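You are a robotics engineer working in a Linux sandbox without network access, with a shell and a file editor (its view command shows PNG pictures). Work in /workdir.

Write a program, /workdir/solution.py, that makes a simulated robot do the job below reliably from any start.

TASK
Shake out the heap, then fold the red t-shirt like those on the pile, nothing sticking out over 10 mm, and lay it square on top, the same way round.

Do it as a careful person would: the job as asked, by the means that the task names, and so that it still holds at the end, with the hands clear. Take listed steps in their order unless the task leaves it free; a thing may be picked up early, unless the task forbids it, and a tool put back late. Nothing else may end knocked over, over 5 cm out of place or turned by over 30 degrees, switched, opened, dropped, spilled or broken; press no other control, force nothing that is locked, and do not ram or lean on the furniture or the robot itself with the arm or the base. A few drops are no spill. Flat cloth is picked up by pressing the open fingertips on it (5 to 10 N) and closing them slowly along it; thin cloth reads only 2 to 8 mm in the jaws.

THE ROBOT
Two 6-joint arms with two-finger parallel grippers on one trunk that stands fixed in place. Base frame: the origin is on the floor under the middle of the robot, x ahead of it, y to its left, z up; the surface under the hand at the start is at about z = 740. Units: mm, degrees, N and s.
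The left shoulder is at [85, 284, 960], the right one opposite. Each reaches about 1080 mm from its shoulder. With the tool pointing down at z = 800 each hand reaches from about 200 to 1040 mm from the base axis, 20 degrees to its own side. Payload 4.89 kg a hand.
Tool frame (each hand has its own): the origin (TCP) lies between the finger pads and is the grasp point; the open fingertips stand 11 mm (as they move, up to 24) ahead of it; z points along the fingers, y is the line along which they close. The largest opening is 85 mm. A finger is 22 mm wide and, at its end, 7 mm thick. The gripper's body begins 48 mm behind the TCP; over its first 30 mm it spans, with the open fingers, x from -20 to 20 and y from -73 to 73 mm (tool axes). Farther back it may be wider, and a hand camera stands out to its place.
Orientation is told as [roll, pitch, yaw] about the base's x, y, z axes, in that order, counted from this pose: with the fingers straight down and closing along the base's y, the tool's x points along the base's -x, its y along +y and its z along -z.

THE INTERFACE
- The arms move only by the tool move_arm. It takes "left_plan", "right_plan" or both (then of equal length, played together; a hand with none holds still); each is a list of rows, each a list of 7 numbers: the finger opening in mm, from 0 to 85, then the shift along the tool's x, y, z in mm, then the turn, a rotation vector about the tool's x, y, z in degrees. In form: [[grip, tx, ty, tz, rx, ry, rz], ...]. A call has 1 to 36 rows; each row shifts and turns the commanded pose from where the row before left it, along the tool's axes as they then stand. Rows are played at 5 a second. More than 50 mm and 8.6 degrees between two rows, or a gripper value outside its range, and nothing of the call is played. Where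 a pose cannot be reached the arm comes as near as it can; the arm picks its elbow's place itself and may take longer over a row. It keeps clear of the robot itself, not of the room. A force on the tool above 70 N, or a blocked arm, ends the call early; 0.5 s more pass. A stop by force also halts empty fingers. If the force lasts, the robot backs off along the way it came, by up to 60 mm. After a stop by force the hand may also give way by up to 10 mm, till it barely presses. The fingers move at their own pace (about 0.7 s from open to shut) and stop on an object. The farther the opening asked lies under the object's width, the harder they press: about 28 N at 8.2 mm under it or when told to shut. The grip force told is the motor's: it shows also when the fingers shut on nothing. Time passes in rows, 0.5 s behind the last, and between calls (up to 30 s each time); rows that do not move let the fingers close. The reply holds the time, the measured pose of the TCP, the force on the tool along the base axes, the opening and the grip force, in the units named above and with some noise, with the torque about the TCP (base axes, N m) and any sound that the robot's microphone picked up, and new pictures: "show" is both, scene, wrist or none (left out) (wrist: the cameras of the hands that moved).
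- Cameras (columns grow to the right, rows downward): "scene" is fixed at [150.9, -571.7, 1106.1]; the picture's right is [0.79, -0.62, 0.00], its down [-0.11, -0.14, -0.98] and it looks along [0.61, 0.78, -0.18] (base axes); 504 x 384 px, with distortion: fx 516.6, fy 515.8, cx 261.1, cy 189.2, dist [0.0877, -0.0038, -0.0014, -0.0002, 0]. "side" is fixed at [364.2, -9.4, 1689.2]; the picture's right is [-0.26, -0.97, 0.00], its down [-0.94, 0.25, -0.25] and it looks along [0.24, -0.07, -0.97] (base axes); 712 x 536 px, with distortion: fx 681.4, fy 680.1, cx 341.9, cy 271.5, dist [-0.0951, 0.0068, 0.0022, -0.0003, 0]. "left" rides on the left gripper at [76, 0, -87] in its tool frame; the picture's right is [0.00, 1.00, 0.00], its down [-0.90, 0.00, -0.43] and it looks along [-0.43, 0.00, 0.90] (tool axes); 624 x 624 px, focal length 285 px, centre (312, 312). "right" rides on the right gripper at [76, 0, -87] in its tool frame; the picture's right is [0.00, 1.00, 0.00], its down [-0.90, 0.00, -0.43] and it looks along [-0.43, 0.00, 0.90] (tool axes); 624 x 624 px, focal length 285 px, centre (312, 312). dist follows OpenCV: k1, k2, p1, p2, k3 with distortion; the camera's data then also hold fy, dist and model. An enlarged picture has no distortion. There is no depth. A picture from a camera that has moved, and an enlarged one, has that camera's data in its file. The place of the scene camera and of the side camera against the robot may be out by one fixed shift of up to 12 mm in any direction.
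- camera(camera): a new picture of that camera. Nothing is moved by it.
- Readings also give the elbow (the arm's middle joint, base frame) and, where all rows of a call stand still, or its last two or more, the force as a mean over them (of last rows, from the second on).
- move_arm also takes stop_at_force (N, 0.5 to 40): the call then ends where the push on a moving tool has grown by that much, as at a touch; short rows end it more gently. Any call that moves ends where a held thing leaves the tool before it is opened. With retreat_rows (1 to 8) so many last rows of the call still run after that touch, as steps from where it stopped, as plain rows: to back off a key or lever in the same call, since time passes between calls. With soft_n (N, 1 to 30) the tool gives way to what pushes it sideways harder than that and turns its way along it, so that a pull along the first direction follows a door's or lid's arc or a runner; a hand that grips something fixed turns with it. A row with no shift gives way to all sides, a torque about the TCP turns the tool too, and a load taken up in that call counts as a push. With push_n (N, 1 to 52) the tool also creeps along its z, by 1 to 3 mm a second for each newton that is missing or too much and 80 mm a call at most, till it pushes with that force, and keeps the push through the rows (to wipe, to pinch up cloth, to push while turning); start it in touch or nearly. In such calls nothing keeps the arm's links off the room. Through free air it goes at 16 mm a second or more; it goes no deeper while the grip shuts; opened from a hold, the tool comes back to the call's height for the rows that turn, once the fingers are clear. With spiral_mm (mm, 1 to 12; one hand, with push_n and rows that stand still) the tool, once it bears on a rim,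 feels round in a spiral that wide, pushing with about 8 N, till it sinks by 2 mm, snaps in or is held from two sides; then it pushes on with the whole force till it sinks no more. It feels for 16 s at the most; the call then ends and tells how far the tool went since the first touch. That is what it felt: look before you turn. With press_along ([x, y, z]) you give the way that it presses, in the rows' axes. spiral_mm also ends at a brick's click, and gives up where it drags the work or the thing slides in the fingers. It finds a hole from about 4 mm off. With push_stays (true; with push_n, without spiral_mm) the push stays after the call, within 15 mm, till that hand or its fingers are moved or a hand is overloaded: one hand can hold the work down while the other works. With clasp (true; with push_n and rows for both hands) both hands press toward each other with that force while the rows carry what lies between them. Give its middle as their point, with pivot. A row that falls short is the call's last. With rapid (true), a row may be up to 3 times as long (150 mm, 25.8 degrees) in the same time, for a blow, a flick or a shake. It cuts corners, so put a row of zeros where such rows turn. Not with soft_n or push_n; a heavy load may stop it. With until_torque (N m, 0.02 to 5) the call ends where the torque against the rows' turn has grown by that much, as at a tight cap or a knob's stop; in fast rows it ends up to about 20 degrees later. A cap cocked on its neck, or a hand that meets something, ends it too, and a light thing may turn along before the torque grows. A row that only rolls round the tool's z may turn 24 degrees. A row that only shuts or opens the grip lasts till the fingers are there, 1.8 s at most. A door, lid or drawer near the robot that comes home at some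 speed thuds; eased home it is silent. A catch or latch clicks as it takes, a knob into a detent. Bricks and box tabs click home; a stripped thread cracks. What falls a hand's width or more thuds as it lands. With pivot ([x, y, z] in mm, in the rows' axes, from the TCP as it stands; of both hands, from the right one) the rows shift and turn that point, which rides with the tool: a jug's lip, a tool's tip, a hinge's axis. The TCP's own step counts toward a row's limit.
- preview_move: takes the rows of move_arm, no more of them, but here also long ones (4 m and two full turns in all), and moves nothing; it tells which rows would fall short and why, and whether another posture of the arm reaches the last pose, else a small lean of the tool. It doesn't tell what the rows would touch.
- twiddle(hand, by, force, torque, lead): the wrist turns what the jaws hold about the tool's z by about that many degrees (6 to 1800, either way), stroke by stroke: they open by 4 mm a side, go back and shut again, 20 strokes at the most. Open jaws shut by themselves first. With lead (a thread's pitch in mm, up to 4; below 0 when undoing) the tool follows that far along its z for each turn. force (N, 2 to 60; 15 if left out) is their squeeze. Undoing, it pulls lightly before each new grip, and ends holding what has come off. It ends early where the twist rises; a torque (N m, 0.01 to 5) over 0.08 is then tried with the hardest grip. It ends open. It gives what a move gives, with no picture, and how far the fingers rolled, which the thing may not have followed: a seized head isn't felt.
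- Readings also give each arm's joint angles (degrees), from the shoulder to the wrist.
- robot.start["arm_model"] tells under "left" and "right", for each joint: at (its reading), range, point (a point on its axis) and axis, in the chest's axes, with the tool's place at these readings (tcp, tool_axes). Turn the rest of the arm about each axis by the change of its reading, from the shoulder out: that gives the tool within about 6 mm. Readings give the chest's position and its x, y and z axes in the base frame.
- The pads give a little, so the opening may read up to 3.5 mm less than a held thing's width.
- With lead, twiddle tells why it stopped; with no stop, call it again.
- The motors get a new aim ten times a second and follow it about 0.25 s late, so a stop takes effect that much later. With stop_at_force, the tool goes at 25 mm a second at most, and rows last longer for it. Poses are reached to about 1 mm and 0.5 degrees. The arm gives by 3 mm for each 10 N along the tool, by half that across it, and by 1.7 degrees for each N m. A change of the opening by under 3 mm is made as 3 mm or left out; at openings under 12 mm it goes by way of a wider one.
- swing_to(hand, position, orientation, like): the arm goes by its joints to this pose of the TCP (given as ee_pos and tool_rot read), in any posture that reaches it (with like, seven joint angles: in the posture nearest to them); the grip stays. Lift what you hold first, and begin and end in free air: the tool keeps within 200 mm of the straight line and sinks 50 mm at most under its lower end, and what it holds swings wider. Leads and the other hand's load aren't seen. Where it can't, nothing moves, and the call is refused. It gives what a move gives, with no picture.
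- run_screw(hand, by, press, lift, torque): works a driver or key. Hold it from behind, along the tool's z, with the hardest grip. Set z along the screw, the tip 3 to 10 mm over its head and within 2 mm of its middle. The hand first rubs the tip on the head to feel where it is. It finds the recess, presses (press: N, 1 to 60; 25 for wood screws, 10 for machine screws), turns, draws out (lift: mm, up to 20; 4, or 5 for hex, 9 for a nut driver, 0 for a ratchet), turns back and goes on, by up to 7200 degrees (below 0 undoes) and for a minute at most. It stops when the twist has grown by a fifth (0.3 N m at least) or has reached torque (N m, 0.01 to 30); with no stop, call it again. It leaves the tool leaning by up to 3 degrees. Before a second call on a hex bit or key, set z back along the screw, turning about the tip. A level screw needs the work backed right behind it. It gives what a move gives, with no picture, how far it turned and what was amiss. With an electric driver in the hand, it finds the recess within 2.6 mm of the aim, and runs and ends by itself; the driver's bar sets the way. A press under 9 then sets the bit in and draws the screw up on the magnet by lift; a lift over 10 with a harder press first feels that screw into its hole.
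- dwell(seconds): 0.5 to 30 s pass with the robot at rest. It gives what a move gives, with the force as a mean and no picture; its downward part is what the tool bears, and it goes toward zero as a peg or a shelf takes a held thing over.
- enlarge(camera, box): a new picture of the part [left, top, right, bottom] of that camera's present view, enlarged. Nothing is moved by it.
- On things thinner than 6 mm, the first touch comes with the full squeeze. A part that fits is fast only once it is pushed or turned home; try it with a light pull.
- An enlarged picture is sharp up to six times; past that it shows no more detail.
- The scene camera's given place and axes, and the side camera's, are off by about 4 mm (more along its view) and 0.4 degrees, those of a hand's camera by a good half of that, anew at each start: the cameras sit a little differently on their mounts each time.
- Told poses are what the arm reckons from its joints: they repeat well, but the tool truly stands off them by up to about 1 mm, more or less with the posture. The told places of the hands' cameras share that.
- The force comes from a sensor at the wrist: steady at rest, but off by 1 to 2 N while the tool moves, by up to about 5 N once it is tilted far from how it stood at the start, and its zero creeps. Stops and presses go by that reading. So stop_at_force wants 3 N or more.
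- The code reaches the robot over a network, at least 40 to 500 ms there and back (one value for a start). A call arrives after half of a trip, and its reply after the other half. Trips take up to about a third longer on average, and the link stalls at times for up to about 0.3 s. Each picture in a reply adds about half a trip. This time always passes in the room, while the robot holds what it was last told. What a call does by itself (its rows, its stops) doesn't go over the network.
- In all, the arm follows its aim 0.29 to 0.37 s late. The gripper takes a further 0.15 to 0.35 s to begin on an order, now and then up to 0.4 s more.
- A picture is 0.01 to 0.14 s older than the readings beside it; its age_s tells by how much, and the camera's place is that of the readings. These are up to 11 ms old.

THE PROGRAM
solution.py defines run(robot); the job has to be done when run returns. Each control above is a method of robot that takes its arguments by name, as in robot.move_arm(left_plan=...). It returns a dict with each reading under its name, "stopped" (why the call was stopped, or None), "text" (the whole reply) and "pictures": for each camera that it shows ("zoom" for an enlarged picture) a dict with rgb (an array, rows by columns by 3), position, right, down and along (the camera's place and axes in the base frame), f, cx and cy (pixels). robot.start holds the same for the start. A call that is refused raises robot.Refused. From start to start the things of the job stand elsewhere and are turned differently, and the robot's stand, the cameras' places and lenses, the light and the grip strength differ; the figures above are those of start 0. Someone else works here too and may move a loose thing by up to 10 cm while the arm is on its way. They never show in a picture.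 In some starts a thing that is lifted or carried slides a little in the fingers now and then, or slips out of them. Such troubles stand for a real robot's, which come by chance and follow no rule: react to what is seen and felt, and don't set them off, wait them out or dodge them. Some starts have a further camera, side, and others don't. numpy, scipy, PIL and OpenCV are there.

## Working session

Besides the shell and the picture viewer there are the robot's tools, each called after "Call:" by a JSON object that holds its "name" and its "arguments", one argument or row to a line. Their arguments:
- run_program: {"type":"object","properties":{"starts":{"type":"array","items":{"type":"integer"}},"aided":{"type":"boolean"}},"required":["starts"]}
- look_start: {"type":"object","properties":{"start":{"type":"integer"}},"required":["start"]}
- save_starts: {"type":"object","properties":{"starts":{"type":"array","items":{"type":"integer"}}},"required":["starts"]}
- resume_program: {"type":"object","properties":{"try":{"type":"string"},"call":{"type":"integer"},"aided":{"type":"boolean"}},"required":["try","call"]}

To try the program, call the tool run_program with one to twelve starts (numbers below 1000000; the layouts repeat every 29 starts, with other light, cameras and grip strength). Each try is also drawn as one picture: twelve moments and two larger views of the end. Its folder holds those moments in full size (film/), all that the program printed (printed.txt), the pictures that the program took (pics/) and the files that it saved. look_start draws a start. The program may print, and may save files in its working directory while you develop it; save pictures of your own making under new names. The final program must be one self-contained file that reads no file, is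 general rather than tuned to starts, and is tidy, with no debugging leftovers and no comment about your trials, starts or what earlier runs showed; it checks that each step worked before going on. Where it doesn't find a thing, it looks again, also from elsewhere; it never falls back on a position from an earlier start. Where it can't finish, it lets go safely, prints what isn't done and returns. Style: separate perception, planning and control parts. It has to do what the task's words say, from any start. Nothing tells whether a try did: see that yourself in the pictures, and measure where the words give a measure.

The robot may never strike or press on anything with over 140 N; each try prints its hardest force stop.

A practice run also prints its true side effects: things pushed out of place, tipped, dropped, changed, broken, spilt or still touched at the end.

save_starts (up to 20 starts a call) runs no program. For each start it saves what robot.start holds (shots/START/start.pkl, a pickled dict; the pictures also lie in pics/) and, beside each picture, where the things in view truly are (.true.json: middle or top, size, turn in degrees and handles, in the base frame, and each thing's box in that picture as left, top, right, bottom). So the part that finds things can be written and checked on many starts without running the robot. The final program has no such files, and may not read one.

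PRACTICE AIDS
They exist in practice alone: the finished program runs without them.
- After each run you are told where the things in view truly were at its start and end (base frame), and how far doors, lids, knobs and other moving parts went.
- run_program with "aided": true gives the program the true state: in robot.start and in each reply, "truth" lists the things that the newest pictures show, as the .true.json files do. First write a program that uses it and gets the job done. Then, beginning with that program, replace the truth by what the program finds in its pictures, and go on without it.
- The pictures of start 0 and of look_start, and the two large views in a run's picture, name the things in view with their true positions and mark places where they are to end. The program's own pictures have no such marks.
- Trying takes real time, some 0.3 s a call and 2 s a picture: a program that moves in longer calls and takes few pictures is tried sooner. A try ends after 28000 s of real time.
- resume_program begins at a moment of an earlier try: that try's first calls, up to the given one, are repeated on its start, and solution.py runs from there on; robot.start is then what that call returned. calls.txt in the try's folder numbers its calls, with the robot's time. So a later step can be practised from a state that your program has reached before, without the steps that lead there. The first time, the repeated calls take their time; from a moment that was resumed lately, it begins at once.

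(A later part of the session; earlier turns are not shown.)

```bash
cd /workdir && sed -n 861,1270p solution.py
```

```text
def lookout(hand, target, height):
    """A pose from which the hand's camera looks down on the target, a little from its own side."""
    ideal = target + np.array([-0.07 * height, 140.0 * SIDE[hand]])
    for retreat in range(0, 700, 15):
        place = ideal + retreat * unit(ARM_BASE[hand][:2] - ideal)
        off = np.degrees(np.arctan2(target - place, height))
        lean = -np.array([off[0] - 4, off[1] - np.clip(off[1], -14, 14)])
        pose = Pose(np.zeros(3), 0.0, lean, 85.0)
        pose = pose.but(tip=at(place, TABLE + height) - pose.axes() @ [76, 0, -111])
        if Posture(hand, pose).reach > 20:
            break
    return within_reach(hand, pose)


def arm_distance(hand, points):
    return np.linalg.norm(points - ARM_BASE[hand][:2], axis=-1)


def awkwardness(left, right):
    """What it costs the hands to work at these places at once: long reaches, one hand under the other arm."""
    cost = 0.0
    for hand, own, others in (("left", left, right), ("right", right, left)):
        ray, rest, reach = own - ARM_BASE[hand][:2], others - ARM_BASE[hand][:2], arm_distance(hand, own)
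        beside = SIDE[hand] * (ray[:, 1] * rest[:, 0] - ray[:, 0] * rest[:, 1]) / reach
        cost += 0.6 * np.maximum(reach - 870, 0) + 0.3 * np.maximum(250 - beside, 0) * (own[:, 0] > others[:, 0])
    return cost


@dataclass(frozen=True)
class Spread:
    """One round of lifting, shaking and laying the shirt out by drawing it over the table.

    The footprint is how it will lie: u is the way it is drawn, the holds end at u = 0, v = offsets.
    While it is shaken the second hold is higher than the first by the tilt, in degrees, so that
    cloth hanging over the line between them slides off.  The sequel tells where in the footprint
    the left and the right hand will take it next.
    """
    kind: str
    holds: tuple
    offsets: tuple
    footprint: np.ndarray
    angles: tuple
    tilt: float = 0.0
    least_room: float = -np.inf
    sequel: tuple = ()

    @property
    def drop(self):
        return float(-self.footprint[:, 0].min())


DRAW = 100.0


def sites(room, spread):
    """For each direction the best place to lay the shirt out, the best first."""
    outline = trace(spread.footprint, 18.0)[0]
    swept = np.vstack([outline - [DRAW * part, 0] for part in (0.5, 1.0)])
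    outline = np.vstack([outline] + [outline.mean(axis=0) * (1 - part) + part * outline[::5] for part in (0.3, 0.65)])
    places = WORKSPACE.xy[::4, ::4][room.table[::4, ::4] > 10][:, None]
    found = []
    for angle, penalty in spread.angles:
        turn = Frame(np.zeros(2), angle)
        points = places + turn.world(outline)
        clearance = np.minimum(room.on_table(points).min(axis=1),
                               room.over_table(places + turn.world(swept)).min(axis=1) + 15)
        cost = penalty - np.minimum(clearance, 45) - 2 * np.minimum(clearance, 15)
        cost += np.maximum(340 - points[..., 0].min(axis=1), 0)
        distances = np.array([arm_distance(hand, points) for hand in HANDS])
        cost += 0.5 * np.maximum(distances.min(axis=0).max(axis=1) - 850, 0)
        cost += 0.5 * np.maximum(330 - distances.min(axis=(0, 2)), 0)
        if len(spread.holds) == 2:
            cost += 0.15 * np.maximum(distances.max(axis=(0, 2)) - 880, 0)
        if spread.sequel:
            grips = [places[:, 0] + turn.world(point) for point in spread.sequel]
            cost += awkwardness(*grips) + np.maximum(210 - np.minimum(*map(room.from_tall, grips)), 0)
        start = places[:, 0] - (spread.drop + DRAW) * turn.u
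        cost += 0.4 * np.maximum(275 - start[:, 0], 0)
        cost += 0.3 * np.maximum(np.min([arm_distance(hand, start) for hand in HANDS], axis=0) - 820, 0)
        if clearance[cost.argmin()] > spread.least_room:
            found.append((cost.min(), Frame(places[cost.argmin(), 0], angle)))
    return [frame for _, frame in sorted(found, key=lambda item: item[0])]


def spread_tracks(spread, site):
    """Key poses of each hold: pinch, lift, shake, hang over the site, start of the draw, down."""
    points = np.array([hold.point for hold in spread.holds])
    ends = site.world([(0, offset) for offset in spread.offsets])
    if len(points) == 2:
        turn = wrap(heading(ends[0] - ends[1]) - heading(points[0] - points[1]))
    else:
        turn = wrap(site.angle - heading(spread.holds[0].inward))
    high = TABLE + spread.drop + 55
    middle = site.world((-spread.drop / 2, 0))
    draw = spread.drop + DRAW
    while draw > spread.drop and min(site.world((-draw, offset))[0] for offset in spread.offsets) < 290:
        draw -= 5
    narrowing, rise = toward(spread.tilt)
    tracks = []
    for hold, end, lift in zip(spread.holds, ends, (-0.7, 1.3)):
        pinch = hold.pose()
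        hanging = end - site.origin
        halfway = Frame(np.zeros(2), -turn / 2).world(hanging)
        yaw = pinch.yaw + turn
        if spread.kind in ("ends", "sleeves"):
            yaw += np.clip(wrap(heading(-hanging) - heading(hold.inward) - turn), -60, 60)
        tracks.append([pinch, Pose(pinch.tip + 70 * UP, pinch.yaw),
                       Pose(at((points.mean(axis=0) + middle) / 2 + halfway, high - 40), (pinch.yaw + yaw) / 2),
                       Pose(at(middle + narrowing * hanging, high + lift * rise * length(hanging)), yaw),
                       Pose(at(middle + hanging, high), yaw),
                       Pose(at(end - draw * site.u, TABLE + spread.drop + 12), yaw),
                       Pose(at(end - (spread.drop - 65) * site.u, TABLE + spread.drop - 65), yaw),
                       Pose(at(end - 45 * site.u, TABLE + 48), yaw, 12 * site.u),
                       Pose(at(end, TABLE + 16), yaw, 25 * site.u)])
    return tracks


def plan_spread(room, spread):
    """Returns ({hand: key poses}, site), or None if the arms can't do this round anywhere."""
    for site in sites(room, spread)[:6]:
        plan, margin = assign(spread_tracks(spread, site), room)
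        if margin > 8 and not is_tangled(plan):
            return plan, site
    return None


def fan(*middles, spread=30, step=10):
    return tuple((middle + off, 0.3 * abs(off)) for middle in middles for off in range(-spread, spread + 1, step))


def tip_hold(cloth, tip):
    """A hold on a point that sticks out, the jaws closing toward the cloth behind it."""
    near = cloth.points[np.linalg.norm(cloth.points - tip, axis=1) < 35]
    return Hold(tip, unit(near.mean(axis=0) - tip), 26, 36)


def cuff_hold(cuff):
    return Hold(cuff.origin, -cuff.u, 18, 30)


def corner_hold(cloth, corner, outward, sideways, inset=15.0, **size):
    """A hold across the edge that faces outward, next to the corner it makes with the sideways edge."""
    side = cloth.edge_along(corner - 22 * outward - 40 * sideways, sideways)
    return Hold(cloth.edge_along(side - inset * sideways - 15 * outward, outward), -outward, **size)


# The shirt as it lands when drawn by its hem, with room for a finger beside each corner of the hem.
LAID_OUT = mirrored([COLLAR, (80, 198), (104, 220), (177, 200), (190, HEM[1]), (335, HEM[1]), (350, 168),
                     (HEM[0], 168)])


def hem_spreads(cloth, corners):
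    """Take the hem by its corners and draw the shirt out on its face, away from the robot.

    Where the arms would cross for that, it is first drawn out sideways.
    """
    across = unit(corners[0] - corners[1])
    outward = np.array([across[1], -across[0]])
    holds = tuple(corner_hold(cloth, corner, outward, side * across) for corner, side in zip(corners, (1, -1)))
    slack = np.clip(2 * HEM[1] - 6 - length(corners[0] - corners[1]), 0, 30)
    half = (length(holds[0].point - holds[1].point) + slack) / 2
    offsets = (half, -half) if cloth.print is None else (-half, half)
    away = Spread("hem", holds, offsets, LAID_OUT - [HEM[0] - holds[0].depth, 0], fan(0))
    sideways = replace(away, kind="turn", angles=fan(90, -90, step=15), least_room=5.0,
                       sequel=((0, half), (0, -half)))
    return [away, sideways, replace(sideways, offsets=offsets[::-1])]


def single_spread(hold, kind="single"):
    footprint = np.array([(20, 45), (-425, 110), (-425, -110), (20, -45)], float)
    return Spread(kind, (hold,), (0.0,), footprint, fan(0, 180, spread=45, step=15), sequel=((0, 0), (-420, 0)))


def pair_spread(kind, holds):
    """Take both ends of the shirt, the first one to the left, and draw it out toward the robot."""
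    half = np.clip(length(holds[0].point - holds[1].point) + 14, 260, 385) / 2
    footprint = np.array([(25, half + 20), (-90, half + 10), (-110, 160), (-260, 150), (-260, -150),
                          (-110, -160), (-90, -half - 10), (25, -half - 20)], float)
    return Spread(kind, tuple(holds), (-half, half), footprint, fan(180), tilt=50.0)


def end_hold(cloth, direction):
    """A hold on the end of the shirt in a direction, and whether that end is a sleeve."""
    tip = cloth.farthest(direction)
    cuffs = [cuff for cuff in find_cuffs(cloth) if length(tip - cuff.origin) < 70]
    return (cuff_hold(cuffs[0]), True) if cuffs else (tip_hold(cloth, tip), False)


def sleeve_holds(fit):
    """Holds on the sleeves of a shirt that lies partly open: the wearer's right one first."""
    cloth, holds = fit.cloth, []
    for side in (1, -1) if cloth.print is None else (-1, 1):
        expected = fit.frame.world(on_side((140, 208), side))
        cuffs = [cuff for cuff in find_cuffs(cloth) if length(cuff.origin - expected) < 60]
        tip = cloth.outline[np.linalg.norm(cloth.outline - fit.frame.world(on_side(SLEEVE, side)), axis=1).argmin()]
        holds.append(cuff_hold(cuffs[0]) if cuffs else tip_hold(cloth, tip))
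    return holds


def heap_holds(cloth):
    """Holds by which a heap may be lifted: cuffs first, then the points that stick out most."""
    middle = cloth.points.mean(axis=0)
    radii = np.linalg.norm(cloth.outline - middle, axis=1)
    peaks = np.nonzero(radii == ndimage.maximum_filter1d(radii, 41, mode="wrap"))[0]
    return ([cuff_hold(cuff) for cuff in find_cuffs(cloth)]
            + [tip_hold(cloth, cloth.outline[k]) for k in sorted(peaks, key=lambda k: -radii[k])])


def middle_hold(cloth, pile):
    """A pinch into the midst of the cloth, on the pile if it lies there."""
    depth = cloth.grid.depth(cloth.mask)
    on_pile = np.abs(pile.frame.local(cloth.grid.xy)).max(axis=-1) < pile.width / 2 - 25
    place = cloth.grid.xy[np.unravel_index(np.argmax(depth + 500 * (on_pile & (depth > 18))), depth.shape)]
    return Hold(place - (0, 20), toward(90), 40, 40, z=(pile.top if pile.distance(place) < 30 else TABLE) + 10)


def streak(history, *kinds):
    """The kinds of the latest rounds, as far back as they are among these."""
    return list(itertools.takewhile(lambda kind: kind in kinds, (kind for kind, _ in reversed(history))))


def next_spreads(fit, room, pile, history):
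    """The rounds that may open the shirt further, the best first.  History holds (kind, site) of those done.

    Drawn out by one cuff it shows the other; drawn out by both it shows its hem; drawn out by the
    hem it lies flat.  It ends on its face if the left hand had the wearer's right side.  Where that
    would cross the arms, the shirt is turned by lifting that sleeve alone.
    """
    cloth, lower_end, rounds = fit.cloth, Fit(fit.cloth, beyond=280), []
    corners, singles = find_hem(lower_end), streak(history, "single", "sleeve")
    lifts = [single_spread(hold) for hold in heap_holds(cloth)]
    if corners and len(streak(history, "hem")) < 2 and len(streak(history, "hem", "turn")) < 4:
        rounds += hem_spreads(cloth, corners)
    if fit.shows_yoke() or corners:
        sleeves = sleeve_holds(fit if fit.shows_yoke() else lower_end)
        if fit.shows_yoke() and "sleeves" not in streak(history, "sleeves", "hem", "turn", "ends"):
            rounds.append(pair_spread("sleeves", sleeves))
            if "sleeve" in streak(history, "sleeve", "ends"):  # just turned, so its print is merely covered
                rounds.append(pair_spread("sleeves", sleeves[::-1]))
        lifts.insert(0, single_spread(sleeves[0], "sleeve"))
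    if singles:
        drawn = history[-1][1].u
        (first, _), (second, is_cuff) = end_hold(cloth, drawn), end_hold(cloth, -drawn)
        if is_cuff or singles != ["single"]:
            rounds += [pair_spread("ends", (first, second)), pair_spread("ends", (second, first))]
        lifts.insert(0, single_spread(second))
    return ([spread for spread in rounds + lifts if all(hold.is_clear(room) for hold in spread.holds)]
            + [single_spread(middle_hold(cloth, pile))])


def fold_track(hold, goal, height, end_z, lean=35.0):
    """Carry a held edge over in an arc and set it down at the goal."""
    pinch = hold.pose()
    start, way = pinch.tip[:2], unit(goal - hold.point)
    track = [pinch]
    for part, rise, tilt in ((0.14, 0.5, 0.0), (0.32, 0.88, 0.1), (0.5, 1.0, 0.3), (0.7, 0.88, 0.6),
                             (0.88, 0.5, 0.9), (1.0, 0.0, 1.0)):
        z = pinch.tip[2] + part * (end_z - pinch.tip[2]) + rise * height
        track.append(Pose(at(start + part * (goal - start), z), pinch.yaw, tilt * lean * way))
    return track


# The hem half is folded narrower than the front that is to hide it, as it widens when it is lifted.
HEM_TAPER = 11.0


def side_holds(cloth, frame, side):
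    """Holds on the sleeve and on the hem of one side."""
    outward = side * frame.v
    upper, lower = 84, cloth.end(frame, side * 60) - 16
    sleeve, hem = cloth.half_width(frame, upper, side), cloth.half_width(frame, lower, side)
    return [Hold(frame.world((upper, side * min(188, sleeve + 8))), -outward, 28, 28),
            Hold(frame.world((lower, side * hem)), -outward, 19, 28)]


def open_ends(cloth, frame, side):
    """Whether the sleeve and the hem of one side are still to be folded in; the side at -v goes last."""
    across = sum(cloth.half_width(frame, 345, way) for way in (1, -1))
    return [cloth.half_width(frame, 84, side) > 135, across > (250 if side > 0 else 181)]


def ready_to_fold(fit, history):
    """Whether the shirt was just laid out flat on its face, its collar toward the robot, its sleeves showing."""
    return (bool(streak(history, "hem")) and fit.lies_flat() and fit.cloth.print is None
            and abs(fit.frame.angle) < 45 and all(fit.cloth.half_width(fit.frame, 84, side) > 150 for side in (1, -1)))


def sliding_tracks(cloth, frame, room):
    """Pull the flat shirt by its freer side till the fingers have room at the other; none if they have."""
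    holds = {side: side_holds(cloth, frame, side) for side in (1, -1)}
    spare = {side: min(room.over_table(hold.fingers).min() for hold in holds[side]) for side in holds}
    free = max(spare, key=spare.get)
    pull = min(30 - spare[-free], spare[free] - 20, 80)
    if spare[-free] > 16 or pull < 12:
        return []
    return [[hold.pose(), hold.pose().shifted(at(-pull * hold.inward - hold.drag, 6))] for hold in holds[free]]


def side_fold_tracks(cloth, frame, side, half_width):
    """Fold one side onto the back, the sleeve turned back on it.

    The second side makes up for what the first came out too wide or narrow.
    """
    folds = np.array([half_width, half_width - HEM_TAPER])
    opposite = np.array([cloth.half_width(frame, u, -side) for u in (85, 345)])
    if opposite[1] < 115:
        folds += np.clip(folds - opposite, -9, 9)
    else:
        folds[1] += np.clip((cloth.half_width(frame, 345, side) - opposite[1]) / 2, -9, 9)
    tracks = []
    for hold, fold, roll, z in zip(side_holds(cloth, frame, side), folds, (2, 13), (TABLE + 21, TABLE + 17)):
        radius = side * frame.local(hold.point)[1] - fold + roll
        goal = hold.point + hold.drag + (2 * radius - 5) * hold.inward
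        tracks.append(fold_track(hold, goal, min(radius + 5, 0.6 * radius + 20), z))
    tracks = list(itertools.compress(tracks, open_ends(cloth, frame, side)))
    return leaned_apart(tracks, side * frame.v) if len(tracks) == 2 else tracks


def leaned_apart(tracks, outward):
    """The tracks of sleeve and hem, the hands leaning apart if one would come too close under the other arm.

    Where that doesn't help, the sleeve goes alone and the hem is left for the next go.
    """
    options = [[[pose.but(lean=pose.lean + lean * outward) for pose in track] for track, lean in zip(tracks, leans)]
               for leans in ((0, 0), (0, 8), (-5, 10))]
    margins = [min(assign(option)[1], 20) for option in options]
    return options[np.argmax(margins)] if max(margins) > 4 else tracks[:1]


def side_errors(cloth, frame, side, half_width):
    """By how much a folded side is too wide, at places along it."""
    return np.array([cloth.half_width(frame, u, side) - half_width + HEM_TAPER * (u - 40) / 330
                     for u in range(40, 371, 10)])


def hem_fold_tracks(cloth, frame):
    """Bring the hem over to just short of the shoulders, so that the front will hide it.

    It is set a little away from the side folded last, which springs open more.
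    """
    hem = np.mean([cloth.end(frame, v) for v in (-50, 0, 50)])
    middle = (cloth.half_width(frame, 60, 1) - cloth.half_width(frame, 60, -1)) / 2
    holds = [corner_hold(cloth, frame.world((hem, side * cloth.half_width(frame, hem - 25, side))),
                         frame.u, side * frame.v, 16) for side in (1, -1)]
    held = frame.local([hold.point for hold in holds])
    shift = middle + 3 - held[:, 1].mean()
    return [fold_track(hold, frame.world((hem - u - 5, v + shift)) + hold.drag, 115, TABLE + 26)
            for hold, (u, v) in zip(holds, held)]


def crease_tracks(packet, pile, way):
    """Lift the packet by its crease and take it along a way of (u, height, lean, swift) over the pile."""
    frame, half = Frame(packet.frame.origin, packet.frame.angle + 180), packet.length / 2
    turn = wrap(pile.frame.angle - frame.angle)
    lifting = [(half - 25, TABLE + 75), (0, TABLE + packet.length - 41), (30 - half, pile.top + packet.length)]
    tracks = []
    for side in (1, -1):
        v = side * (packet.width / 2 - 22)
        pinch = Hold(packet.cloth.edge_along(frame.world((0, v)), frame.u), -frame.u, 24, 38, 8, TABLE + 6).pose()
        apart = 0.25 * side * pile.frame.v
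        tracks.append([pinch] + [Pose(at(frame.world((u, v)), z), pinch.yaw) for u, z in lifting]
                      + [Pose(at(pile.frame.world((u, v)), pile.top + z), pinch.yaw + turn,
                              min(lean, 30) * apart - lean * pile.frame.u, swift=swift) for u, z, lean, swift in way])
    return tracks


def drawing_way(size):
    """Let the hanging packet touch down beyond the pile's collar and draw it over the pile."""
    half, drop = size / 2, size - 16
    way = [(half + 45, drop + 15, 0), (half + 20, drop - 5, 0), (half - 50, drop - 50, 0),
           (70 - half, 62, 15), (21 - half, 22, 30)]
    return [(*key, False) for key in way]


def swinging_way(size, far, lean):
    """Swing the hanging packet back and out over the pile, the hands going only so far, and draw it smooth.

    The beats match the packet's own swing, and it is dropped at the top of it.  The wrists do part
    of each stroke, as the elbow of a stretched arm would be too slow.
    """
    drop, end = size - 16, 21 - size / 2 - np.clip(-0.22 * far, 0, 10)
    swing = [(-72, 30, 12), (-202, 35, 23), (-72, 27, 12), (0, 24, 0), (0, -88, 0), (-10, -108, 0)]
    return ([(far - 10, drop + 28, lean, False)] * 3
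            + [(far + u, drop + z, lean - straighter, True) for u, z, straighter in swing]
            + [(end + 22, 62, 40, False), (end + 10, 42, 32, False), (end, 22, 30, False)])


def is_easy(plan):
    """Whether the hands stay upright enough for a slow draw, or the elbows keep up with a swing."""
    lean = max(length(pose.lean) for poses in plan.values() for pose in poses)
    bends = [[Posture(hand, pose).bend for pose in poses if pose.swift] for hand, poses in plan.items()]
    return lean < 67 and np.abs(np.diff(bends)).max() < 26 if np.size(bends) else lean < 52


def transfer_tracks(packet, pile):
    """Draw the packet onto the pile if both hands reach across it; else swing it from as far out as they get."""
    swings = [swinging_way(packet.length, far, lean) for far, lean in ((0, 52), (-20, 58), (-36, 63), (-50, 63))]
    for way in [drawing_way(packet.length)] + swings:
        tracks = crease_tracks(packet, pile, way)
        plan, margin = assign(tracks)
        if margin > 0 and is_easy(plan):
            break
    return tracks


# ======================================================================================
# Control
# ======================================================================================
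```

```bash
cd /workdir && sed -n 1271,1670p solution.py
```

```text
EMPTY_JAWS, FULL_JAWS = 1.0, 14.0


class Mishap(Exception):
    """A step didn't go as planned."""


class Missed(Mishap):
    """The cloth wasn't taken; it still lies as it did, though perhaps elsewhere."""


class Slipped(Mishap):
    """The cloth slid out of a hand."""


class Hands:
    """Moves the two hands along poses and keeps their latest readings."""

    def __init__(self, robot):
        self.robot, self.reading = robot, robot.start
        self.grip = {hand: 85.0 for hand in HANDS}

    def pose(self, hand):
        axes = Rotation.from_euler("xyz", self.reading[hand + "_tool_rot"], degrees=True).as_matrix() @ POINTING_DOWN
        tip = np.array(self.reading[hand + "_ee_pos"], float) + FINGERTIP * axes[:, 2]
        back = -axes[:, 2]
        lean = unit(back[:2]) * np.degrees(np.arccos(np.clip(back[2], -1, 1)))
        yaw = heading(Rotation.from_rotvec([lean[1], -lean[0], 0], degrees=True).apply(-axes[:, 0]))
        bearing = arm_heading(hand, tip + TOOL_LENGTH * back)
        return Pose(tip, bearing + wrap(yaw - bearing), lean, self.grip[hand])

    @staticmethod
    def row(start, goal):
        axes = start.axes()
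        turn = Rotation.from_matrix(axes.T @ goal.axes()).as_rotvec(degrees=True)
        return [float(value) for value in (goal.grip, *(axes.T @ (goal.tcp() - start.tcp())), *turn)]

    def split(self, keys, step):
        """Steps through the key poses, short enough for one row each; the hands keep in time."""
        here = {hand: self.pose(hand) for hand in keys}
        paths = {hand: [] for hand in keys}
        for k in range(max(len(poses) for poses in keys.values())):
            goal = {hand: poses[min(k, len(poses) - 1)] for hand, poses in keys.items()}
            rows = np.array([self.row(here[hand], goal[hand]) for hand in keys])
            turn = max(abs(goal[hand].yaw - here[hand].yaw) for hand in keys)
            count = int(np.ceil(max(0.5, np.linalg.norm(rows[:, 1:4], axis=1).max() / step,
                                    np.linalg.norm(rows[:, 4:], axis=1).max() / 8, turn / 8)))
            for hand in keys:
                paths[hand] += [here[hand].blend(goal[hand], (n + 1) / count) for n in range(count)]
            here = goal
        return paths

    def play(self, paths, **options):
        """Play one pose a row; raises Mishap if the hands don't get to the end."""
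        for first in range(0, len(next(iter(paths.values()))), 36):
            part = {hand: path[first:first + 36] for hand, path in paths.items()}
            plans = {hand + "_plan": [self.row(a, b) for a, b in zip([self.pose(hand)] + path, path)]
                     for hand, path in part.items()}
            try:
                self.reading = self.robot.move_arm(**plans, **options)
            except self.robot.Refused as refusal:
                raise Mishap(f"a move was refused ({refusal})") from refusal
            self.grip.update({hand: path[-1].grip for hand, path in part.items()})
            stop = self.reading["stopped"]
            if stop:
                raise (Slipped if "left the tool" in stop else Mishap)(stop)
            if "push_n" not in options and any(length(self.pose(hand).tip - path[-1].tip) > 20
                                               for hand, path in part.items()):
                raise Mishap("a hand fell short of its goal")

    def move(self, keys, step=46.0, rest=0, **options):
        paths = self.split(keys, step)
        paths = self.split({hand: [within_reach(hand, pose, spare=4.0) for pose in path]
                            for hand, path in paths.items()}, 49.0)
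        self.play({hand: path + path[-1:] * rest for hand, path in paths.items()}, **options)

    def retrace(self, paths):
        """Go back along paths on which the hands were held up, the one that got farther first."""
        reached = {}
        for hand, path in paths.items():
            here = self.pose(hand)
            reached[hand] = np.argmin([length(pose.tip - here.tip) + 3 * abs(pose.yaw - here.yaw) for pose in path])
        with suppress(Mishap):
            self.move({hand: [path[min(k, reached[hand])] for k in range(max(reached.values()), -1, -1)]
                       for hand, path in paths.items()}, 49.0)

    def travel(self, goals, room, **options):
        """Bring the empty hands to their goals, by another way if they are held up."""
        for choice in range(3):
            route = passages({hand: self.pose(hand) for hand in HANDS}, goals, room)[choice]
            way_back = self.split({hand: [self.pose(hand)] + keys for hand, keys in route.items()}, 46.0)
            with suppress(Mishap):
                return self.move(route, **options)
            self.retrace(way_back)
        raise Missed("the hands don't get through")

    def photos(self, goals, room):
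        """Go to the goals; returns what each hand sees from there."""
        self.travel(goals, room, rest=1, show="wrist")
        arms = {hand: Posture(hand, self.pose(hand)) for hand in HANDS}
        return [Photo(self.reading["pictures"][hand], arms[other(hand)], self.grip[hand] > 80) for hand in goals]

    def pinch(self, poses, force=7.0):
        """Press the open fingertips on the cloth and shut them."""
        def touching(pose):
            axes = pose.axes()
            return pose.shifted(UP * (11 * abs(axes[2, 0]) + pose.grip / 2 * abs(axes[2, 1])))

        try:
            self.move({hand: [touching(pose).shifted(18 * UP), touching(pose)] for hand, pose in poses.items()})
        except Mishap as mishap:
            raise Missed("the fingers don't get down to the cloth") from mishap
        for rows in (4, 10):
            self.play({hand: [self.pose(hand)] * rows for hand in poses}, push_n=force)
            if all(self.reading[hand + "_force"][2] > force / 2 for hand in poses):
                break
        self.play({hand: [self.pose(hand).but(grip=0.0)] for hand in poses})
        if not all(EMPTY_JAWS <= self.reading[hand + "_width"] <= FULL_JAWS for hand in poses):
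            self.release(poses)
            raise Missed("the fingers didn't get the cloth")

    def release(self, hands, opening=26.0):
        """Open a little, slip the fingers out along their length and rise."""
        keys = {}
        for hand in hands:
            pose = self.pose(hand).but(grip=opening)
            out = pose.shifted(-30 * pose.axes()[:, 2])
            keys[hand] = [pose, out, out.shifted(50 * UP)]
        self.move(keys, step=30)

    def shake(self, hands, direction):
        beats = [(45, 30), (45, 30), (-45, 0), (-45, 0), (45, 30), (45, 30), (0, 0), (0, 0)]
        self.play({hand: [within_reach(hand, self.pose(hand).shifted(at(along * direction, up)), spare=4.0)
                          for along, up in beats] for hand in hands}, rapid=True)

    def carry(self, plan, step, opening):
        """Pinch at the first pose of each hand, follow the others and let go."""
        self.pinch({hand: poses[0] for hand, poses in plan.items()})
        for swift, beats in itertools.groupby(list(zip(*plan.values()))[1:], key=lambda beat: beat[0].swift):
            keys = {hand: list(poses) for hand, poses in zip(plan, zip(*beats))}
            if swift:
                self.play(keys, rapid=True)
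            else:
                self.move(keys, step)
        self.release(plan, opening)

    def spread(self, plan, direction):
        """Pinch, lift, shake, draw the cloth out over the table and let go."""
        self.pinch({hand: poses[0] for hand, poses in plan.items()})
        self.move({hand: poses[1:4] for hand, poses in plan.items()})
        self.shake(plan, direction)
        self.move({hand: poses[4:] for hand, poses in plan.items()}, 42)
        self.release(plan)

    def let_go(self, place):
        """Lay whatever the hands still hold on the table round a free place, and open them."""
        shut = [hand for hand in HANDS if self.reading[hand + "_width"] < FULL_JAWS]
        holding = {hand: self.pose(hand).but(grip=0.0) for hand in shut if self.reading[hand + "_width"] >= EMPTY_JAWS}
        middle = np.mean([pose.tip for pose in holding.values()] or [at(place, TABLE)], axis=0)
        if middle[2] > TABLE + 90:
            keys = {}
            for hand in shut:
                pose = self.pose(hand).but(grip=0.0, lean=(0.0, 0.0))
                over = place + (pose.tip - middle)[:2]
                keys[hand] = [pose.but(tip=at(over, z))
                              for z in (max(middle[2], TABLE + 300), TABLE + (60 if hand in holding else 260))]
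            with suppress(Mishap):
                self.move(keys, 35)
        for _ in range(2 if shut else 0):
            with suppress(Mishap):
                return self.release(shut)


# ======================================================================================
# Task
# ======================================================================================

VANTAGES = [(560, 220, 1140, 14), (640, 200, 1140, 0), (720, 220, 1120, -14),
            (560, 480, 1160, 0), (760, 450, 1140, -10), (450, 150, 1200, 0)]
TRIES = 4
ATTEMPTS = 10
LAST_START, TIME_LIMIT = 1700.0, 2400.0


class Job:
    """The steps of the job, each checked by a fresh look at the shirt."""

    def __init__(self, robot):
        self.hands = Hands(robot)
        self.room = self.pile = self.cloth = None
        self.doubted = False
        self.attempts = self.misses = 0
        self.stage = "shaken out"

    @property
    def time(self):
        return self.hands.reading["t"]

    @property
    def may_start_over(self):
        return self.attempts < ATTEMPTS and self.time < LAST_START

    def demand(self, faults):
        """Give up this attempt over any fault, as long as another one can follow."""
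        if faults and self.may_start_over:
            raise Mishap(" and ".join(faults))

    # Looking

    def view(self, place, height):
        return self.hands.photos({hand: lookout(hand, place, height) for hand in HANDS}, self.room)

    def survey(self):
        """Look over the table until the shirt and the pile are found; returns the shirt's place."""
        photos = []
        for x, y, z, lean in VANTAGES:
            photos += self.hands.photos({hand: Pose(at((x, y * SIDE[hand]), z), 0.0, (lean, 0.0), 85.0)
                                         for hand in HANDS}, self.room)
            if len(photos) < 6:
                continue
            shirt, pile = spot_shirt(photos), spot_pile(photos)
            if shirt is not None and (pile or self.pile):
                if pile and self.measure_pile(pile[0]) or self.pile:
                    free = bare_table(photos, shirt) | under_shirt(photos, shirt)
                    self.room = self.room or Room(free, self.pile.frame.origin)
                    return shirt
        raise Mishap("the red t-shirt or the pile isn't to be seen")

    def measure_pile(self, place):
        for height in (330, 420, 500):
            photos = self.view(place, height)
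            pile, spotted = find_pile(photos), spot_pile(photos)
            if pile:
                self.pile = pile
                return True
            place = spotted[0] if spotted else place
        return False

    def look(self, place, height=480, z=TABLE + 4):
        """See the whole shirt, looking elsewhere if it isn't at the place."""
        for _ in range(TRIES):
            photos = self.view(place, height)
            middle = spot_shirt(photos)
            if middle is None:
                place = self.survey()
                continue
            self.cloth = Cloth(photos, middle, z)
            if self.cloth.whole:
                self.room = self.room.updated(photos, middle, self.pile.frame.origin)
                return self.cloth
            place, height = self.cloth.middle, min(height + 70, 560)
        raise Mishap("the whole shirt doesn't come into view")

    def look_at_strip(self, frame):
        """The frame of the shirt as it lies on its face."""
        found = find_collar(self.look(frame.world((190, 0)), 450), frame.angle)
        if found is None:
            raise Mishap("the collar doesn't lie flat")
        return found

    def look_at_packet(self, frame, floor):
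        return Packet(self.look(frame.origin, floor - TABLE + 320, floor + 14), frame.angle)

    # Handling

    def approach(self, plan):
        """Go above the holds and make sure that the shirt still lies there."""
        photos = self.hands.photos({hand: poses[0].shifted(80 * UP) for hand, poses in plan.items()}, self.room)
        moved = any(has_moved(self.cloth, photo, poses[0].tip[:2]) for poses, photo in zip(plan.values(), photos))
        self.doubted = moved and not self.doubted
        if self.doubted:
            raise Missed("the shirt lies elsewhere now")

    def spread(self, rounds):
        """Do the first of these rounds that the arms can; returns its kind and site."""
        for spread in rounds:
            planned = plan_spread(self.room, spread)
            if planned:
                plan, site = planned
                self.approach(plan)
                self.hands.spread(plan, site.u)
                self.look(site.world((-spread.drop / 2, 0)))
                return spread.kind, site
        raise Mishap("the hands can't get at the shirt")

    def carry(self, tracks, step, opening):
        """Move the cloth along the tracks; returns False if it wasn't taken and still lies as it did."""
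        plan, margin = assign(tracks)
        if margin < -15:
            raise Mishap("the hands can't get at the shirt there")
        try:
            self.approach(plan)
            self.hands.carry(plan, step, opening)
        except Missed:
            return False
        return True

    # Steps

    def shake_out(self):
        """Spread the shirt until it lies flat on its face; returns its frame."""
        self.stage = "shaken out"
        history = []
        while not ready_to_fold(fit := Fit(self.cloth), history):
            if self.time > TIME_LIMIT:
                raise Mishap("it doesn't come to lie flat")
            rounds = next_spreads(fit, self.room, self.pile, history)
            rounds = rounds[self.misses // 2 % len(rounds):]
            self.misses += 1
            try:
                history.append(self.spread(rounds))
                self.misses = 0
            except Missed:
                self.look(self.cloth.middle)
            except Slipped:
                history = []
                self.recover()
        return find_collar(self.cloth, fit.frame.angle) or fit.frame

    def make_room(self, frame):
        """Slide the flat shirt off whatever stands close beside it; returns its frame."""
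        for _ in range(TRIES):
            tracks = sliding_tracks(self.cloth, frame, self.room)
            if not tracks:
                break
            self.carry(tracks, 15, 22)
            frame = self.look_at_strip(frame)
        return frame

    def fold_sides(self, frame):
        """Fold both sides in; returns the frame of the strip."""
        self.stage = "folded"
        half_width = self.pile.width / 2 - 1
        for side in (1, -1):
            for _ in range(TRIES):
                tracks = side_fold_tracks(self.cloth, frame, side, half_width)
                if not tracks:
                    break
                self.carry(tracks, 25, 22)
                frame = self.look_at_strip(frame)
            if np.abs(side_errors(self.cloth, frame, side, half_width)).max() > 22:
                self.demand(["a side isn't folded straight"])
        return frame

    def fold_in_half(self, frame):
        """Fold the hem up; returns the packet, which lies on its face."""
        for _ in range(TRIES):
            if self.carry(hem_fold_tracks(self.cloth, frame), 35, 28):
                packet = self.look_at_packet(Frame(frame.world((100, 0)), frame.angle + 180), TABLE)
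                self.demand(packet.faults(self.pile))
                return packet
            frame = self.look_at_strip(frame)
        raise Mishap("the fingers don't get the hem")

    def stack(self, packet):
        """Lay the packet on the pile, face up; returns what is wrong with it there."""
        self.stage = "laid on the pile"
        for _ in range(TRIES):
            if not self.measure_pile(self.pile.frame.origin):
                self.survey()
            if self.carry(transfer_tracks(packet, self.pile), 35, 34):
                packet = self.look_at_packet(self.pile.frame, self.pile.top)
                faults = packet.faults(self.pile) + packet.misplacings(self.pile)
                self.demand(faults)
                return faults
            packet = self.look_at_packet(packet.frame, TABLE)
        raise Mishap("the fingers don't get the folded shirt")

    def let_go(self):
        if self.room:
            self.hands.let_go(self.room.roomiest())

    def recover(self):
        """Put down what the hands hold and find the shirt again."""
        self.let_go()
        self.look(self.room.roomiest() if self.cloth else self.survey(), 480 if self.cloth else 330)

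    def do(self):
        """Returns what is left undone."""
        while True:
            self.attempts += 1
            try:
                self.recover()
                flat = self.make_room(self.shake_out())
                return self.stack(self.fold_in_half(self.fold_sides(flat)))
            except Mishap as mishap:
                if not self.may_start_over:
                    return [f"the shirt isn't {self.stage}: {mishap}"]
                print(f"Starting over: {mishap}.")


def run(robot):
    job = Job(robot)
    try:
        undone = job.do()
    finally:
        job.let_go()
        with suppress(Mishap):
            job.hands.travel({}, job.room)
    print("Not done: " + "; ".join(undone) + "." if undone else "The shirt lies folded on the pile.")
```

```bash
cd /workdir && ls runs | sed 's/.*start//' | sort -n | uniq | tail -30 | tr '\n' ' '; echo; ls shots | sort -n | tail -5 | tr '\n' ' '
```

```text
214 216 218 220 224 225 232 236 238 241 242 244 246 248 250 251 252 255 256 257 258 259 260 261 267 271 275 277 279 280 
24 25 26 27 28 
```

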